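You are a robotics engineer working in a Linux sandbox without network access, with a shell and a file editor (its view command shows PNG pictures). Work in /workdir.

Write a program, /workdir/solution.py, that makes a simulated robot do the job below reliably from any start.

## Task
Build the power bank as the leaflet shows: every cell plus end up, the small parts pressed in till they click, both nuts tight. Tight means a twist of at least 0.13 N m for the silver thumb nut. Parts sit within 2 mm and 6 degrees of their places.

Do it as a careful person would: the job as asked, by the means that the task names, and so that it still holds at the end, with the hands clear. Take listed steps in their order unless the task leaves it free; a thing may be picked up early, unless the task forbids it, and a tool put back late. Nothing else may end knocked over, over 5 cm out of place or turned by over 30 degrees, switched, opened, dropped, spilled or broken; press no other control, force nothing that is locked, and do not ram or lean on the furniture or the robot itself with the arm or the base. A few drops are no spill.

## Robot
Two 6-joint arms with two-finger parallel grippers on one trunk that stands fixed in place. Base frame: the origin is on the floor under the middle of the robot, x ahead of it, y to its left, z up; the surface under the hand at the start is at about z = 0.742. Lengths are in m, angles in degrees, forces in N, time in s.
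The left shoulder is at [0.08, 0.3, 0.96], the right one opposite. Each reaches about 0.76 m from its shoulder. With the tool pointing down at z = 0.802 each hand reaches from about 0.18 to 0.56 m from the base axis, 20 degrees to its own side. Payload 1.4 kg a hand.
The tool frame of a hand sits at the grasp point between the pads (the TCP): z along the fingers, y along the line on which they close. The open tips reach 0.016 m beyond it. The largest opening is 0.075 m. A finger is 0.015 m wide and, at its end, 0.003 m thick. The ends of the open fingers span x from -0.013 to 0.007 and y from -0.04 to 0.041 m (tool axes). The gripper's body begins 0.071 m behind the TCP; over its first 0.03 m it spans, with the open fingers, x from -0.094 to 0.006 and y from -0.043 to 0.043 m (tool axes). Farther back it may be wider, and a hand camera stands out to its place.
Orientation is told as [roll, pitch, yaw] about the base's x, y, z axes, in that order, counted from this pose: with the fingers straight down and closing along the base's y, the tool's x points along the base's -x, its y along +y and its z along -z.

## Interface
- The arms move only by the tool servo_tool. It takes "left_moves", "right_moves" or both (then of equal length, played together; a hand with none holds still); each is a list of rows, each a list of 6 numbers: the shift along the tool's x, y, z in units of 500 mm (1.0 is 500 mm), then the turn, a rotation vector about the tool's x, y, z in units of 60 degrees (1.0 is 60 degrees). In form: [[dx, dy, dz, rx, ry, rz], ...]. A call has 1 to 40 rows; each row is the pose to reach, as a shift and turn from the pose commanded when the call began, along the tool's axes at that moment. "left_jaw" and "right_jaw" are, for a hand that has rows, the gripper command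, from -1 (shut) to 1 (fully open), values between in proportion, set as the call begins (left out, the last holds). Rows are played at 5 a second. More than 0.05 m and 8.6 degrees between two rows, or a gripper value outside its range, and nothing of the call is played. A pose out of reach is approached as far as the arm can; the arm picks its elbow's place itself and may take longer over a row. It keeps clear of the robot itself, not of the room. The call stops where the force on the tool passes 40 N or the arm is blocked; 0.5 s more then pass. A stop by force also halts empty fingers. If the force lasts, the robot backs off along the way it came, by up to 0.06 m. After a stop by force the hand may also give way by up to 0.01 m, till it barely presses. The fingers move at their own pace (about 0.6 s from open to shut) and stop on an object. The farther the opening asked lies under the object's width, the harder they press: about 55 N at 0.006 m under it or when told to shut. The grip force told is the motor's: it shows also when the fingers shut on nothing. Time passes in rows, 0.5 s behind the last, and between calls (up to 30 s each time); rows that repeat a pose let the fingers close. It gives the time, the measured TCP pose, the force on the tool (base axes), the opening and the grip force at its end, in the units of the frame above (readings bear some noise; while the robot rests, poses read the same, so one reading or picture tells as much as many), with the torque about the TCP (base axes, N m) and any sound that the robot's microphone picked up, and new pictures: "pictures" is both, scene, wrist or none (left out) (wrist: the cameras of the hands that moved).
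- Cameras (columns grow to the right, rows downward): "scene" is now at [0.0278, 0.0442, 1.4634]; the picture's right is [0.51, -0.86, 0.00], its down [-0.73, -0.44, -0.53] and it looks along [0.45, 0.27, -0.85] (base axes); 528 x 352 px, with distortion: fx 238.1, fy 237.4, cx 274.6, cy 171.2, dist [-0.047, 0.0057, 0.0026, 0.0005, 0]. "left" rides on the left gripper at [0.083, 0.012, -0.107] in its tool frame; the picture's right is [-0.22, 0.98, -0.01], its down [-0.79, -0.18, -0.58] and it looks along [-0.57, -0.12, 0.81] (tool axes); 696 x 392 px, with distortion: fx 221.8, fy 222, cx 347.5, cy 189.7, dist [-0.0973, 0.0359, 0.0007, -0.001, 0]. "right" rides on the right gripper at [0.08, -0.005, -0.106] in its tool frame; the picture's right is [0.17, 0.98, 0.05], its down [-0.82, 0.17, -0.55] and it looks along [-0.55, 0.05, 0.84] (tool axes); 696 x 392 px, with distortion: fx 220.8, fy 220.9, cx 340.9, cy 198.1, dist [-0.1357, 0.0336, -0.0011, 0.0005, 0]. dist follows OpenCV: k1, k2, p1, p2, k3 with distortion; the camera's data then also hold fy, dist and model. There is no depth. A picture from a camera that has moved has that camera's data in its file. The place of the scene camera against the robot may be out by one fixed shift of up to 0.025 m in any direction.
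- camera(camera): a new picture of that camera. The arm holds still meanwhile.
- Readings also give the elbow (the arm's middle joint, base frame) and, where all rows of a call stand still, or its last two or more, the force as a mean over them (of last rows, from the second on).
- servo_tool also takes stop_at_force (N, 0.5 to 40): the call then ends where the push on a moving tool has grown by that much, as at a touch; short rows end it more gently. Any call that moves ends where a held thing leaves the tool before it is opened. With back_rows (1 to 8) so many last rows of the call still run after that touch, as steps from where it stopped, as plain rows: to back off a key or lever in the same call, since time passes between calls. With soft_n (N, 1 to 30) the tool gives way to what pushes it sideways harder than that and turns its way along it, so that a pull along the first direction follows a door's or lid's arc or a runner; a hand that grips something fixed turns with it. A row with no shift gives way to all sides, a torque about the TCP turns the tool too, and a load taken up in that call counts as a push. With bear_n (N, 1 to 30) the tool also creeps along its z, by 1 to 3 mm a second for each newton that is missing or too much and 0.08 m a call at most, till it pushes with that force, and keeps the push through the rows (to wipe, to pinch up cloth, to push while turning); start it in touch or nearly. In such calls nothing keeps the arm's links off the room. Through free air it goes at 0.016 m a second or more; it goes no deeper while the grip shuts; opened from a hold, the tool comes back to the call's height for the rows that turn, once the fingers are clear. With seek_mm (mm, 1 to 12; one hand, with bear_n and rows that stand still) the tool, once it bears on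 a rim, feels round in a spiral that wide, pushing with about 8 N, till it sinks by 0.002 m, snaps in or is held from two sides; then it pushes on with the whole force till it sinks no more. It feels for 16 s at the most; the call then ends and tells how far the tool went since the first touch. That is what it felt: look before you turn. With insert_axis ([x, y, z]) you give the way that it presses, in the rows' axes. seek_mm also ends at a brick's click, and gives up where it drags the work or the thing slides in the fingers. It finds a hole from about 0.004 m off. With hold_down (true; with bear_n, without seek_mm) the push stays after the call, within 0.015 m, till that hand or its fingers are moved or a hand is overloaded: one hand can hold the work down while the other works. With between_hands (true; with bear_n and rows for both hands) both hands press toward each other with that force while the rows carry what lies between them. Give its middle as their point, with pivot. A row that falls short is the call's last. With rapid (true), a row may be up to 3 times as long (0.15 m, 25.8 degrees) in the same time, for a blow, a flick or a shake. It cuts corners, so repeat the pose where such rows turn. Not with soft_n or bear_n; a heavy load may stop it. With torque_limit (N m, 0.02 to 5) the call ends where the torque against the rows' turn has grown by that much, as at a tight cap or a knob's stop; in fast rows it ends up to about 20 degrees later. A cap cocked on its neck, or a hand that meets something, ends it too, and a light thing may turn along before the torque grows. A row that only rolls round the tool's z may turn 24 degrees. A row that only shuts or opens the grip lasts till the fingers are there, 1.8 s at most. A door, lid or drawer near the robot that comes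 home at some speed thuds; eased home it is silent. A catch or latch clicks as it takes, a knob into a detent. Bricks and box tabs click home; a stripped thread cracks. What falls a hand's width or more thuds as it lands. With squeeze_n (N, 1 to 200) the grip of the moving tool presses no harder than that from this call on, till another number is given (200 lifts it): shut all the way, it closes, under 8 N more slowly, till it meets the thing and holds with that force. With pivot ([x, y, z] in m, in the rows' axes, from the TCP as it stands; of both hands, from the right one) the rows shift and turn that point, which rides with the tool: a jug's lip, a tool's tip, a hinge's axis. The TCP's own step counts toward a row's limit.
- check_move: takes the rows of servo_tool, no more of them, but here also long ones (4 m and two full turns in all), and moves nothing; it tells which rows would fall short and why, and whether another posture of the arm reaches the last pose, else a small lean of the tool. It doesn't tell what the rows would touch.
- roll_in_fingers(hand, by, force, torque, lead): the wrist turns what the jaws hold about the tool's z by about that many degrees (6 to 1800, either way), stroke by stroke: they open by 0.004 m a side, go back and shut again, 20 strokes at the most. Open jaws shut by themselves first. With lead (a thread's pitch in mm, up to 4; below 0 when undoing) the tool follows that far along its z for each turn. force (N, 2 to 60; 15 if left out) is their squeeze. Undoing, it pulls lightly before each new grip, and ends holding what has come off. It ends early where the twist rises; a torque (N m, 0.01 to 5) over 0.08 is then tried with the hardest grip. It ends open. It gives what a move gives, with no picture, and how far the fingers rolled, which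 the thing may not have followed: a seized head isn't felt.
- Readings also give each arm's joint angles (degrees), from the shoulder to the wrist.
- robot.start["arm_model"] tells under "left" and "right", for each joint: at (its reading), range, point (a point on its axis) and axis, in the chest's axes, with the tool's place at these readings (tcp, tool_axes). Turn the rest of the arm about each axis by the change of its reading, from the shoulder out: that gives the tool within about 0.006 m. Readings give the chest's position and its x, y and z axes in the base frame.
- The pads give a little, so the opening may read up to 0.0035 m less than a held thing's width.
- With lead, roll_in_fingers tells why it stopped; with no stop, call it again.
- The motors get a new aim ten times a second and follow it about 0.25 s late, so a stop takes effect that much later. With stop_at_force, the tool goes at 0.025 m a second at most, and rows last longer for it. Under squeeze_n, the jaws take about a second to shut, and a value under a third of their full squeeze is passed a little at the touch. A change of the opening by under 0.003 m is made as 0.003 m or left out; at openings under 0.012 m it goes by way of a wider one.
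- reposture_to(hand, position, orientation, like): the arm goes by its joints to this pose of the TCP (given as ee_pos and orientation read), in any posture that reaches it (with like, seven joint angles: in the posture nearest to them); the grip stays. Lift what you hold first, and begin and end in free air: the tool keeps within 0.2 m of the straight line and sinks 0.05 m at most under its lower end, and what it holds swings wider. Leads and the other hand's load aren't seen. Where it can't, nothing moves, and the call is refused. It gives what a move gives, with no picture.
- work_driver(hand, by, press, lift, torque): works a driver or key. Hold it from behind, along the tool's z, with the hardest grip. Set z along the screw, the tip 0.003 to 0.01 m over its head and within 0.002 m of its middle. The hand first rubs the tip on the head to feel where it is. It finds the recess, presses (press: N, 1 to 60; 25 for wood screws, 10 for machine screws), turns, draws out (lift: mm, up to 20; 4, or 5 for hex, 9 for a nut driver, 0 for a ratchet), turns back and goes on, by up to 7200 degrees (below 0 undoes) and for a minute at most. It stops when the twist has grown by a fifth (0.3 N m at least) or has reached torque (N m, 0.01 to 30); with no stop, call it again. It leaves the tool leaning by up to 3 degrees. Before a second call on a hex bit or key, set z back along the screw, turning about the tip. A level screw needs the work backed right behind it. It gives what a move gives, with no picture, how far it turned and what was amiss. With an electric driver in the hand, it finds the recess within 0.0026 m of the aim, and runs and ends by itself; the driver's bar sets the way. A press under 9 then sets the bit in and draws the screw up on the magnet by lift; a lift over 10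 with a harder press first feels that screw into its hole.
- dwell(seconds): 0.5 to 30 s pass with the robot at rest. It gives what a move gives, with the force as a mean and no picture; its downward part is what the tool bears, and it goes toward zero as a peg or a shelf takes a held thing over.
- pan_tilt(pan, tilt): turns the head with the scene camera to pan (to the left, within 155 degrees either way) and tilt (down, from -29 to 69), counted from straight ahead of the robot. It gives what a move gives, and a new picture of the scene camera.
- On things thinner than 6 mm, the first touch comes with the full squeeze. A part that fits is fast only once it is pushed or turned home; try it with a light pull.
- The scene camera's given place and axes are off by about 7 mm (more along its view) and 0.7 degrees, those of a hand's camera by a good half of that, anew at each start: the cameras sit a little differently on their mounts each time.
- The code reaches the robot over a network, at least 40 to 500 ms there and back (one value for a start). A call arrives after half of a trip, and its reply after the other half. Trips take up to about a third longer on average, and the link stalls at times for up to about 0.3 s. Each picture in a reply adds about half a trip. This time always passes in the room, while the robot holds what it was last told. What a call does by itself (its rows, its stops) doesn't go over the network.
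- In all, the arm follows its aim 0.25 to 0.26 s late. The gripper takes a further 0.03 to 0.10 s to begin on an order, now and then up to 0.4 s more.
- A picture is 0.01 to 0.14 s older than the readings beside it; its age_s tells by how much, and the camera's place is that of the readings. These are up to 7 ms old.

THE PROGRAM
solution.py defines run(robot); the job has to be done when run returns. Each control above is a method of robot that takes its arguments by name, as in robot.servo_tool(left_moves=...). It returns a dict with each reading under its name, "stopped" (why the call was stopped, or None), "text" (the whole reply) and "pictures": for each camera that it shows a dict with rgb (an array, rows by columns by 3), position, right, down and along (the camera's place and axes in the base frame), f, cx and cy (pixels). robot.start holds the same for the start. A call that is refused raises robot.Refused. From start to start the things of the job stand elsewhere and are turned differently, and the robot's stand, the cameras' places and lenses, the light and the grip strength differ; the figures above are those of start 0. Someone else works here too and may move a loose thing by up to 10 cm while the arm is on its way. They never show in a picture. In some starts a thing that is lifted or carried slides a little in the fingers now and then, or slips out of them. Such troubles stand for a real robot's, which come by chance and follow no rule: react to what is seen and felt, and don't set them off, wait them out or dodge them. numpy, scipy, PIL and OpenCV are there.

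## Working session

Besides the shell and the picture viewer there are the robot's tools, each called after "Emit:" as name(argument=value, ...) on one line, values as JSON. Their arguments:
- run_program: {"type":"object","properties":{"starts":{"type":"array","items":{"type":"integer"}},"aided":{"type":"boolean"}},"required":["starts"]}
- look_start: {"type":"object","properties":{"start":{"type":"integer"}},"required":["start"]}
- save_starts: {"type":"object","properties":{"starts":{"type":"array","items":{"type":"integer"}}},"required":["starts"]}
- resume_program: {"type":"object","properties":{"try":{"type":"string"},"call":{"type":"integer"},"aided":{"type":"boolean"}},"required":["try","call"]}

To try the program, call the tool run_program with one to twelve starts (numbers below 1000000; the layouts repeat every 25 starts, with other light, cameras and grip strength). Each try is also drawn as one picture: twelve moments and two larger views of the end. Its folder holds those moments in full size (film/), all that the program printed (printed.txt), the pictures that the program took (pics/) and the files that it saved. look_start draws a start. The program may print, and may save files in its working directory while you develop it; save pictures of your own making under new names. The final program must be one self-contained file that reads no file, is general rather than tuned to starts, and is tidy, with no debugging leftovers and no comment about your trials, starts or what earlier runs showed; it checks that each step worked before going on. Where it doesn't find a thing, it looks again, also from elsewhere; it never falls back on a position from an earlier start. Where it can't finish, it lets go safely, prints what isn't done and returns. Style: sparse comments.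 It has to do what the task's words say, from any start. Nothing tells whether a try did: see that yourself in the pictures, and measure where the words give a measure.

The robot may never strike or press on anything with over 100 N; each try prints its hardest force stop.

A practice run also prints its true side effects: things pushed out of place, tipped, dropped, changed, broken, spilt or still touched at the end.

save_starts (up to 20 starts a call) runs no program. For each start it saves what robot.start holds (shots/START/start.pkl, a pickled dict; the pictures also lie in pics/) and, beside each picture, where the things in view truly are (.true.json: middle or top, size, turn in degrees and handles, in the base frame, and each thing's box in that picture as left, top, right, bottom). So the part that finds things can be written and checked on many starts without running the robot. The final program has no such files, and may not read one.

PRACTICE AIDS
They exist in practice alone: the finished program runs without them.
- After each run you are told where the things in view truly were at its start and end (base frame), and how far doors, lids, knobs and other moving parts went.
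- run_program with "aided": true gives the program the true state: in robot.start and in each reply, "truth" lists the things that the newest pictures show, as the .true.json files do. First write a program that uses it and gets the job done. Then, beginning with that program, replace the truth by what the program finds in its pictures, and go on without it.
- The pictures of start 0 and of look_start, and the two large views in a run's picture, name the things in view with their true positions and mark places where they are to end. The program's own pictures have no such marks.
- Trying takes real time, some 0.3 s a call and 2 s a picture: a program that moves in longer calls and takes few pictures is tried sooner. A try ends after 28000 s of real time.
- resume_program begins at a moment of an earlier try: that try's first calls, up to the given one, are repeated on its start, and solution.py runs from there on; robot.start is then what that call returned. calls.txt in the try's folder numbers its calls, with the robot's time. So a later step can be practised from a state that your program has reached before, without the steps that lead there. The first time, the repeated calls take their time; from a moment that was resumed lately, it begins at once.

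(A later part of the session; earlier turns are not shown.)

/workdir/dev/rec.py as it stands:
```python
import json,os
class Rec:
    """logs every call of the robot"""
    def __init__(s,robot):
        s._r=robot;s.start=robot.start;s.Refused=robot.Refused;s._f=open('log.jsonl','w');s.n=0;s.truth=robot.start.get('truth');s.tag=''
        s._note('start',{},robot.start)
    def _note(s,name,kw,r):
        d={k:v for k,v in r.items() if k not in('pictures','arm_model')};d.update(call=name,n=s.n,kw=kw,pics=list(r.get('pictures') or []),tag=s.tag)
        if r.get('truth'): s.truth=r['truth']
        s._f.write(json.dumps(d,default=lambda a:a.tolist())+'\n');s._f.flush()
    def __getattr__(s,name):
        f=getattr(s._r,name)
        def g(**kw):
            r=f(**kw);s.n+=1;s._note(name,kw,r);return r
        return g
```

```bash
cd /workdir && ls && wc -l src/*.py dev/*.py && cat solution.py && ls runs | tail -20
```

```text
dev
mont.py
pics
runs
shots
solution.py
src
start0
tab.py
v
   165 src/00_geom.py
    34 src/02_calib.py
   247 src/05_shape.py
   151 src/10_view.py
   214 src/20_map.py
   159 src/25_fit.py
   195 src/30_scene.py
   119 src/40_arm.py
   203 src/50_rig.py
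   238 src/60_grasp.py
    51 src/70_job.py
    14 dev/an1.py
    11 dev/an2.py
    29 dev/an3.py
    17 dev/an4.py
    28 dev/an5.py
     7 dev/an6.py
    18 dev/an7.py
    31 dev/data.py
    11 dev/ed.py
   117 dev/env.py
    80 dev/lib0.py
    15 dev/rec.py
    66 dev/sfm.py
    62 dev/sfm2.py
    27 dev/survey_old.py
     8 dev/t1.py
    15 dev/t2.py
     5 dev/t3.py
    22 dev/t4.py
  2359 total
import sys; sys.path.insert(0,'/workdir/dev')
from env import *
import env
from rec import Rec
np.set_printoptions(precision=1)
def run(robot):
    env.trace=lambda *a:str(a[0]).strip() in('miss','gauge') or print(*a)
    robot=Rec(robot);b=restore('016_start8/s0',robot,Builder);robot.n=45;sc=b.scene;H=sc.holder;ims=[];N=lambda n:sc.named(n)[0]
    for v in sc.views: v.__dict__.pop('colours',0)
    P,B=N('top plate'),N('charge board');B.T=shift(z=.0016)@B.T;fit([B.doubt(1,1,1,1)],best_views(sc.views,B,8));sc.map_table(Mosaic(sc.views,*sc.AREA))
    for t,seat,en,rel,tol,top in((N('lamp chip'),Seat([B],LAMP_AT,2.4),[2],0,[.7],(0,0,5.5)),(N('sleeve'),Seat([H],(0,0),19),[54,3],0,[2,.8],0),(P,Seat([H],(0,0),89),[10],0,[.7],0),
        (N('button'),Seat([P],BUTTON_AT,0),[6],0,[.7],(0,0,14)),(N('dome'),Seat([P],LAMP_AT,0),[6],0,[.7],(0,0,15.5))):
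      try:
        for a in b.arms: a.heard=''
        try: a,t=b.bring([t],seat,en,rel,tol)
        finally: [b.look(a) for a in b.arms];snap(b,[t,seat.things[0]],ims,px=370,w=.07 if top else .15)
        b.let_go(a);print('click' in a.heard);b.inspect(t,seat,3)
        if top: b.press(t,np.array(top)*t.shape.scale);b.inspect(t,seat,2)
      except Trouble as e: print(e);break
      save(b,t.shape.name[:3])
016_start8
017_start8
018_start8
019_start8
020_start8
021_start8
022_start12
022_start13
022_start14
022_start16
022_start17
022_start18
022_start19
022_start20
022_start21
022_start22
022_start23
022_start24
023_start8
024_start8
```

```bash
cd /workdir && cat src/00_geom.py src/02_calib.py src/05_shape.py
```

```text
"""Builds the power bank with two arms, guided by the hand cameras."""
import collections
import functools
import heapq
import itertools

import cv2
import numpy as np
import scipy.sparse as sparse
from scipy import linalg
from scipy.spatial import cKDTree
from scipy.spatial.transform import Rotation

cv2.setNumThreads(1)

MM = 0.001
DEG = np.pi / 180
UP = np.array([0.0, 0.0, 1.0])
TABLE_GUESS = 0.742
RANDOM = np.random.default_rng(0)


class Trouble(Exception):
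    """A step did not work out."""


# ---------------------------------------------------------------- geometry

def rot(axis, angle):
    angle = np.asarray(angle, float)
    i, j = (axis + 1) % 3, (axis + 2) % 3
    R = np.zeros(angle.shape + (3, 3))
    R[..., axis, axis] = 1
    R[..., i, i] = R[..., j, j] = np.cos(angle)
    R[..., j, i] = np.sin(angle)
    R[..., i, j] = -np.sin(angle)
    return R


def pose(R=np.eye(3), p=(0, 0, 0)):
    R, p = np.asarray(R), np.asarray(p)
    T = np.zeros(np.broadcast_shapes(R.shape[:-2], p.shape[:-1]) + (4, 4))
    T[..., :3, :3], T[..., :3, 3], T[..., 3, 3] = R, p, 1
    return T


def shift(x=0.0, y=0.0, z=0.0):
    return pose(p=(x, y, z))


def spin(axis, angle):
    return pose(rot(axis, angle))


def inv(T):
    R = np.swapaxes(T[..., :3, :3], -1, -2)
    return pose(R, -(R @ T[..., :3, 3:])[..., 0])


def apply(T, points):
    points = np.asarray(points, float)
    if T.ndim == 2:
        return points @ T[:3, :3].T + T[:3, 3]
    return points @ np.swapaxes(T[..., :3, :3], -1, -2) + T[..., None, :3, 3]


def nudge(d):
    return pose(cv2.Rodrigues(np.asarray(d[3:6], float))[0], d[:3])


def offset(A, B):
    """Shift and rotation vector that lead from pose A to pose B, in A's axes."""
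    D = inv(A) @ B
    return np.r_[D[:3, 3], Rotation.from_matrix(D[:3, :3]).as_rotvec()]


def about(point, R):
    return pose(R, point - R @ point)


def skew(v):
    S = np.zeros(v.shape[:-1] + (3, 3))
    S[..., 2, 1], S[..., 0, 2], S[..., 1, 0] = v[..., 0], v[..., 1], v[..., 2]
    return S - np.swapaxes(S, -1, -2)


def norm(v):
    return np.sqrt((np.asarray(v) ** 2).sum(-1))


def unit(v):
    return v / (norm(v)[..., None] + 1e-12)


def wrap(angle, period=2 * np.pi):
    return (angle + period / 2) % period - period / 2


def heading(T):
    return np.arctan2(T[1, 0], T[0, 0])


def tool_axes(yaw, tilt, roll=0.0):
    """Fingers down, leaned by tilt away from the camera towards the direction yaw."""
    return rot(2, yaw) @ rot(0, roll) @ rot(1, np.pi - np.asarray(tilt))


# ---------------------------------------------------------------- arm kinematics

UPPER, FORE, CRANK = 0.264, np.hypot(0.245, 0.06), np.arctan2(0.06, 0.245)
SHOULDER, WRIST = 0.02, 0.074
HAND = np.array([0.044, 0.0, 0.1663])


def chain(base, q):
    """Tool pose, and a point and the axis of every joint."""
    Z = rot(2, q[0])
    slopes = q[1], q[1] + q[2] - CRANK, q[1] + q[2] + q[3]
    points = [base, base + SHOULDER * Z[:, 0]]
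    for length, slope in zip((UPPER, FORE, WRIST), slopes):
        points.append(points[-1] + length * (np.sin(slope) * Z[:, 0] + np.cos(slope) * UP))
    W = Z @ rot(1, slopes[2]) @ rot(0, q[4])
    R = W @ rot(2, q[5])
    axes = [UP, Z[:, 1], Z[:, 1], Z[:, 1], W[:, 0], W[:, 2]]
    return pose(R, points[-1] + R @ HAND), np.array(points + points[-1:]), np.array(axes)


def forward(base, q):
    return chain(base, q)[0]


def jacobian(base, q, point=None):
    T, points, axes = chain(base, q)
    return np.c_[np.cross(axes, (T[:3, 3] if point is None else point) - points), axes].T


def inverse(base, T):
    """Joint angles for tool poses; out of reach, the elbow is straight."""
    R = T[..., :3, :3]
    W = T[..., :3, 3] - R @ HAND - base
    q1 = np.arctan2(W[..., 1], W[..., 0])
    M = rot(2, -q1) @ R
    q5 = -np.arcsin(np.clip(M[..., 1, 2], -1, 1))
    q6 = np.arctan2(M[..., 1, 0], M[..., 1, 1])
    slope = np.arctan2(M[..., 0, 2], M[..., 2, 2]) % (2 * np.pi)
    r = np.hypot(W[..., 0], W[..., 1]) - SHOULDER - WRIST * np.sin(slope)
    z = W[..., 2] - WRIST * np.cos(slope)
    c = (r * r + z * z - UPPER ** 2 - FORE ** 2) / (2 * UPPER * FORE)
    bend = np.arccos(np.clip(c, -1, 1))
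    q2 = np.arctan2(r, z) - np.arctan2(FORE * np.sin(bend), UPPER + FORE * np.cos(bend))
    return np.stack([q1, q2, bend + CRANK, slope - q2 - bend - CRANK, q5, q6], -1)


def joint_room(q):
    low, high = DEG * np.array([[-100, -60, 22, -88, -88, -118], [100, 118, 154, 88, 88, 118]])
    return (np.minimum(q - low, high - q) * [1, 1, 0.5, 1, 1, 1]).min(-1)


def gravity_torque(base, q):
    T, P, axes = chain(base, q)
    centres = np.array([(P[1] + P[2]) / 2, (P[2] + P[3]) / 2, P[4], P[4] + 0.03 * axes[5],
                        apply(T, [-0.035, 0, -0.09])])
    weights = -9.81 * np.array([1.47, 0.98, 0.47, 0.4, 0.7]) * (np.arange(1, 6) >= np.arange(6)[:, None])
    levers = weights @ centres - weights.sum(1)[:, None] * P
    return (np.cross(levers, UP) * axes).sum(1)


class Calibration:
    """Where a hand and its camera truly are for given joint readings."""

    PLAY = DEG * np.array([0.12, 0.05, 0.05, 0.08, 0.1, 0.1])
    FLOOR = np.diag(np.repeat([0.3 * MM, 0.04 * DEG], 3) ** 2)

    def __init__(self, base, mount):
        self.base, self.given_mount = base, mount
        # Per joint: offset, sag per newton metre, backlash. Then the camera's place on its bracket.
        self.prior = DEG * np.r_[np.zeros(6), 0, 0.05, 0.05, 0.2, 0.3, 0.3, np.zeros(3), 0.1, 0.08, 0.05, np.zeros(6)]
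        self.spread = np.r_[DEG * np.r_[np.full(6, 3.0), np.repeat([0.03, 0.2], 3), np.repeat([0.01, 0.1], 3)],
                            np.repeat([3.5 * MM, 0.25 * DEG], 3)]
        self.values, self.cov = self.prior.copy(), np.diag(self.spread ** 2)
        self.last_lesson, self.white, self.stand = np.zeros(6), np.full(3, 150.0), np.eye(4)

    @property
    def mount(self):
        return self.given_mount @ nudge(self.values[18:])

    def causes(self, q):
        load = gravity_torque(self.base, q + self.values[:6])
        return np.c_[np.eye(6), np.diag(load), np.diag(np.tanh(load / [1, 1, 1, 0.05, 0.05, 0.02]))]

    def error(self, q):
        return self.causes(q) @ self.values[:18]

    def camera(self, q):
        """The camera's pose, its derivative by the values, and its scatter."""
        true = q + self.error(q)
        T = forward(self.base, true) @ self.mount
        J = np.kron(np.eye(2), T[:3, :3].T) @ jacobian(self.base, true, T[:3, 3])
        return self.stand @ T, np.c_[J @ self.causes(q), np.eye(6)], (J * self.PLAY ** 2) @ J.T + self.FLOOR


# ---------------------------------------------------------------- shapes

def corners(low, high):
    return np.array(list(itertools.product(*zip(low, high))))


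def compass(count):
    angles = np.arange(count) * 2 * np.pi / count
    return np.c_[np.cos(angles), np.sin(angles), 0 * angles]


FACES = np.r_[compass(16), [UP, -UP]]


class Shape:
    """Edges, coloured spots and solid blocks of a part, given in millimetres about its underside."""

    def __init__(self, name):
        self.name, self.scale = name, MM
        self.edges, self.spots, self.blocks = np.zeros((0, 8)), {}, np.zeros((0, 7))
        self.tags = []  # dev

    def rim(self, z, w, h=None, r=0.0, at=(0, 0), weight=1.0):
        """A level rectangle with rounded corners, or a circle where only w is given."""
        h, r = (w, w / 2) if h is None else (h, r)
        step = np.clip((w + h) / 30, 1.5, 3.5)
        for k in range(4):
            a, b = np.roll([w / 2 - r, h / 2 - r], k)
            side, bend = ((np.arange(n) + 0.5) / max(n, 1) for n in (int(2 * b / step), round(r * np.pi / 2 / step)))
            angle, y = np.r_[0 * side, bend * np.pi / 2], np.r_[(2 * side - 1) * (b - 0.5), 0 * bend + b]
            out = np.c_[np.cos(angle), np.sin(angle), 0 * y] @ rot(2, k * np.pi / 2).T
            points = np.c_[0 * y + a, y, 0 * y] @ rot(2, k * np.pi / 2).T + r * out + (*at, z)
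            self.edges = np.r_[self.edges, np.c_[points, np.cross(UP, out), 0 * y, 0 * y + weight]]
        self.tags += [("rim", z, w, h, *at)] * (len(self.edges) - len(self.tags))  # dev
        return self

    def line(self, a, b, radius=0.0, weight=1.0):
        """A straight edge, or both outlines of a rod."""
        a, b = np.array(a, float), np.array(b, float)
        count = int(np.clip(norm(b - a) / 1.5, 2, 16))
        points = a + (b - a) * ((np.arange(count) + 0.5) / count)[:, None]
        for side in {radius, -radius}:
            self.edges = np.r_[self.edges, np.c_[points, np.tile([*unit(b - a), side, weight], (count, 1))]]
        self.tags += [("line", *a.tolist(), *b.tolist(), radius)] * (len(self.edges) - len(self.tags))  # dev
        return self

    def solid(self, low, high, w, h=None, at=(0, 0)):
        block = [*at, (low + high) / 2, w / 2, (h or w) / 2, (high - low) / 2, 0 if h else w / 2]
        self.blocks = np.r_[self.blocks, [block]]
        return self

    def block(self, low, high, w, h=None, at=(0, 0), weights=(1.0, 0.5, 0.5)):
        """A box or a cylinder; the weights tell how plain its top, sides and bottom are to see."""
        top, sides, bottom = weights
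        self.solid(low, high, w, h, at).rim(high, w, h, at=at, weight=top).rim(low, w, h, at=at, weight=bottom)
        for x, y in at + (corners((-w, -h), (w, h)) / 2 if h else np.zeros((1, 2))):
            self.line((x, y, low), (x, y, high), 0 if h else w / 2, sides)
        return self

    def paint(self, colour, xs, ys, zs):
        self.spots[colour] = np.r_[self.spots.get(colour, np.zeros((0, 3))), list(itertools.product(xs, ys, zs))]
        return self

    @property
    def round(self):
        return bool(self.blocks[:, 6].all())

    def box(self):
        return np.array([(self.blocks[:, :3] - self.blocks[:, 3:6]).min(0), (self.blocks[:, :3] + self.blocks[:, 3:6]).max(0)])

    def bounds(self):
        return self.box * self.scale

    def balls(self):
        points = self.edges[self.edges[:, 6] == 0, :3] * self.scale
        return np.c_[points, 0 * points[:, 0]][::len(points) // 150 + 1]

    def planes(self, T):
        blocks = self.blocks * self.scale
        round_by = blocks[:, 6:] * (1 - abs(FACES).sum(1))
        normals = FACES @ T[:3, :3].T
        depth = apply(T, blocks[:, :3]) @ normals.T + blocks[:, 3:6] @ abs(FACES).T + round_by
        return np.concatenate([np.broadcast_to(normals, depth.shape + (3,)), depth[..., None]], -1)

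    def spots_seen(self, T, eye):
        """The spots of each colour, without those on faces that are turned away."""
        planes, seen = self.planes(T) - [0, 0, 0, 0.3 * MM], {}
        for colour, points in self.spots.items():
            world = apply(T, points * self.scale)
            seen[colour] = points[(self.distance(T, world) < -0.6 * MM) | ~hidden(eye, world, planes)] * self.scale
        return {colour: points for colour, points in seen.items() if len(points)}

    def distance(self, T, points):
        blocks = self.blocks * self.scale
        d = abs(apply(inv(T), points)[..., None, :] - blocks[:, :3]) - blocks[:, 3:6]
        x, y = d[..., 0] + blocks[:, 6], d[..., 1] + blocks[:, 6]
        flat = np.hypot(np.maximum(x, 0), np.maximum(y, 0)) + np.minimum(np.maximum(x, y), 0) - blocks[:, 6]
        outside = np.hypot(np.maximum(flat, 0), np.maximum(d[..., 2], 0))
        return (outside + np.minimum(np.maximum(flat, d[..., 2]), 0)).min(-1)


STUDS = (-49.0, 0.0), (49.0, 0.0)
POCKETS = [(x, y) for y in (10.5, -10.5) for x in (-31.5, -10.5, 10.5, 31.5)]
BUTTON_AT, LAMP_AT, PORT_AT = (-26.0, 0.0), (-2.0, 0.0), (24.0, 0.0)
PARTS = {"pink cell": 4, "green cell": 4, "sleeve": 1, "contact plate": 1, "top plate": 1, "charge board": 1,
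         "lamp chip": 1, "port block": 1, "button": 1, "nut": 2, "dome": 1}


def make_shapes():
    shapes = {name: Shape(name) for name in ("holder", "rack", *PARTS)}
    holder = shapes["holder"].block(19, 22, 111, 48.6, weights=(1, 0, 0)).block(0, 19, 115.6, 54, weights=(0.3, 0, 0.7))
    holder.block(-6.7, -1, 164.6, 92, weights=(0.7, 0, 0.7))
    holder.line((-20, -27.5, 9.6), (20, -27.5, 9.6)).line((-20, -27.4, 15.8), (20, -27.4, 15.8))
    holder.paint("yellow", (-15, -5, 5, 15), [-27.5], [13]).paint("black", range(-42, 43, 21), (-19, 0, 19), [22])
    holder.paint("wood", (-74, 74), (-38, -12, 12, 38), [-1]).paint("wood", (-25, 0, 25), [-38], [-1])
    for at in POCKETS:
        holder.rim(22, 18.2, 18.2, 6.2, at)
    for at in STUDS:
        holder.block(22, 99, 4, at=at, weights=(0, 1, 0))
        holder.solid(0, 7, 23, 10, (1.11 * at[0], -33)).solid(0, 7, 9, 40, (1.3 * at[0], -10))
    rack = shapes["rack"].block(0, 17, 196, 98, weights=(1, 0, 1))
    rack.paint("wood", (-92, -50, 0, 50, 92), (-43, 0, 43), [17])
    for at in itertools.product((-75, -25, 25, 75), (-25, 25)):
        rack.rim(17, 20, 20, 7, at)
    for colour in ("pink", "green"):
        cell = shapes[colour + " cell"].block(0, 64, 18, weights=(0, 1, 1)).rim(65, 7.5).rim(64.8, 15.3)
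        cell.paint(colour, [0], [0], range(8, 55, 6)).paint("white", (-4, 4), (-4, 4), [65])
    plate = shapes["contact plate"].block(0, 4, 106, 44.3, weights=(1, 0, 0.5)).line((42.1, -21, 4), (42.1, 21, 4))
    plate.paint("yellow", (-42, -20, 0, 20, 36), (-18, 0, 18), [3]).paint("red", [48], (-17, -12, -7, 7, 12, 17), [4])
    for side, at in zip((-1, 1), STUDS):
        plate.rim(4, 5, at=at).rim(4, 79.5, 8.4, at=(0, 10.5 * side))
    board = shapes["charge board"].block(0, 2, 70, 36, weights=(0.7, 0, 0.5)).solid(2, 6, 6, 6, BUTTON_AT)
    board.paint("black", (-6, 2), (-4, 4), [2.4]).paint("black", (21, 27), (-10, 0, 10), [2.4])
    board.paint("blue", (-32, -17), (-10, 10), [2]).paint("blue", (-12, -2, 8), (-15.5, 15.5), [2])
    for at, size in (LAMP_AT, np.array([18, 18])), (PORT_AT, np.array([16, 30])):
        board.rim(2.4, *size, at=at)
        for x, y in corners((-1, -1), (1, 1)):
            a, b = at + (size / 2 + 1.2) * (x, y)
            board.solid(2, 4, 5.5, 1.6, (a - 2 * x, b)).solid(2, 4, 1.6, 5.5, (a, b - 2 * y)).paint("white", [a], [b], [4])
    chip = shapes["lamp chip"].block(0, 5, 18, 18, weights=(1, 0.2, 0.4)).rim(5.6, 13.7)
    chip.paint("yellow", (-3, 0, 3), (-3, 0, 3), [5.5])
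    port = shapes["port block"].block(0, 14.8, 16, 29.8)
    port.paint("white", (-5, 0, 5), (-12.5, 0, 12.5), [15]).paint("dim", (-3.5, 0, 3.5), (-7, 7), [15])
    for y in (-7.1, 7.1):
        port.rim(15.2, 12.6, 5.6, at=(0, y))
    sleeve = shapes["sleeve"].rim(70, 116, 54).rim(70, 112, 49.6, weight=0.5).rim(0, 116, 54)
    for x, y in corners((-57.6, -26.6), (57.6, 26.6)):
        sleeve.line((x, y, 0), (x, y, 70))
    for side in (-1, 1):
        sleeve.solid(0, 70, 114, 2, (0, 26 * side)).solid(0, 70, 2, 52, (57 * side, 0))
    sleeve.paint("teal", (-50, -17, 17, 50), (-26, 26), (10, 35, 60))
    top = shapes["top plate"].block(0, 6, 116.1, 54.1, weights=(1, 0, 1))
    top.rim(6, 7.5, at=BUTTON_AT).rim(6, 20.3, at=LAMP_AT).rim(6, 19.2, 33.4, at=PORT_AT)
    top.paint("black", (-52, -38, -24, 40, 52), (-21, -10, 10, 21), [4])
    for at in STUDS:
        top.rim(6, 4.8, at=at)
    nut = shapes["nut"].block(3, 12.5, 19.8, weights=(1, 0.3, 0.3)).block(0, 3, 12, weights=(0, 0.2, 0.3))
    nut.rim(13, 4.7, weight=2).rim(0, 4.7, weight=2)
    nut.paint("white", (-4.5, 4.5), (-4.5, 4.5), (3, 12.5)).paint("dim", [0], [0], (0, 13))
    button = shapes["button"].block(6, 14, 12.3, weights=(1, 1, 0.7)).block(0, 6, 7.2, weights=(0, 1, 1))
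    button.paint("red", (-3, 0, 3), (-3, 0, 3), [10])
    dome = shapes["dome"].block(6, 13.2, 25.8, weights=(1, 0.3, 0.5)).block(0, 6, 19.4, weights=(0, 0.3, 0.3))
    dome.solid(13.2, 15.5, 10).paint("white", (-6, 0, 6), (-6, 0, 6), [12])
    return shapes


class Thing:
    def __init__(self, shape, T):
        self.shape, self.T, self.cov, self.rating = shape, T, None, 1.0

    def __repr__(self):
        return self.shape.name

    @property
    def middle(self):
        return apply(self.T, np.add(*self.shape.bounds()) / 2)

    @property
    def radius(self):
        return norm(np.subtract(*self.shape.bounds())) / 2

    def doubt(self, flat, height, tilt, turn):
        """Sets how far the pose may be off, in millimetres and degrees about the vertical."""
        R = np.kron(np.eye(2), self.T[:3, :3])
        self.cov = R.T @ np.diag(np.r_[MM * np.array([flat, flat, height]), DEG * np.array([tilt, tilt, turn])] ** 2) @ R
        return self


# Sections through a finger along the tool's z: z, back x, front x, thickness.
FINGER = MM * np.array([[14.2, -6.5, 6.5, 3], [0, -20, 6.5, 5], [-21, -40, 6.5, 10], [-31, -50, 6.5, 13],
                        [-44, -70, 6.5, 17], [-52, -92, 6.5, 19], [-72, -92, 6.5, 20]])
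PALM = MM * np.array([[[-96, -45, -105], [8, 45, -70]], [[-75, -45, -72], [-10, 45, -60]],
                      [[-80, -36, -200], [-8, 36, -105]]])


def hand_hulls(gap):
    """The palm and the fingers as six-sided solids, each given by its corners."""
    hulls = [corners(*box)[[0, 2, 4, 6, 1, 3, 5, 7]] for box in PALM]
    for side in (-1, 1):
        rings = [corners((back, side * gap / 2, z), (front, side * (gap / 2 + thick), z))[::2]
                 for z, back, front, thick in FINGER]
        hulls += [np.r_[a, b] for a, b in zip(rings, rings[1:])]
    return np.array(hulls)


def cover(hull, spacing, radius):
    """Balls spread over the faces of a six-sided solid."""
    grid = hull.reshape(2, 2, 2, 3)
    for _ in range(3):
        grid = np.linspace(*grid, int(norm(grid[1] - grid[0]).max() / spacing) + 2, axis=2)
    outer = np.ones(grid.shape[:3], bool)
    outer[1:-1, 1:-1, 1:-1] = False
    return np.c_[grid[outer], np.full(outer.sum(), radius)]


CAMERA_BALLS = cover(corners((-0.021, -0.021, -0.03), (0.021, 0.021, 0)), 15 * MM, 6 * MM)


@functools.lru_cache
def gripper_balls(gap):
    spacings = MM * np.array([20, 20, 25] + 2 * [4, 7, 12, 14, 16, 18])
    balls = [cover(hull, spacing, 0.4 * spacing - 1.6 * MM) for hull, spacing in zip(hand_hulls(gap), spacings)]
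    return np.concatenate(balls + [[(0.02, 0, -0.135, 0.03), (0.06, 0, -0.135, 0.03)]])


def moved(T, balls):
    return np.c_[apply(T, balls[:, :3]), balls[:, 3]]


def hull_planes(hulls):
    a, b, c = hulls[:, [[0, 4, 0, 2, 0, 1], [1, 5, 1, 3, 2, 3], [2, 6, 4, 6, 4, 5]]].swapaxes(0, 1)
    normals = unit(np.cross(b - a, c - a))
    normals *= np.sign(((a - hulls.mean(1, keepdims=True)) * normals).sum(-1, keepdims=True))
    return np.tile(np.concatenate([normals, (normals * a).sum(-1, keepdims=True)], -1), (1, 3, 1))


def hidden(eye, points, planes):
    """Which points lie behind one of the convex solids."""
    if not len(planes):
        return np.zeros(len(points), bool)
    inside = planes[..., 3] - np.einsum("nk,spk->nsp", points, planes[..., :3], optimize=True)
    slope = inside - (planes[..., 3] - planes[..., :3] @ eye)
    cut = inside / np.where(slope == 0, 1e-12, slope)
    return (np.where(slope < 0, cut, 0).max(-1) < np.minimum(np.where(slope < 0, 1, cut).min(-1), 1)).any(-1)
```

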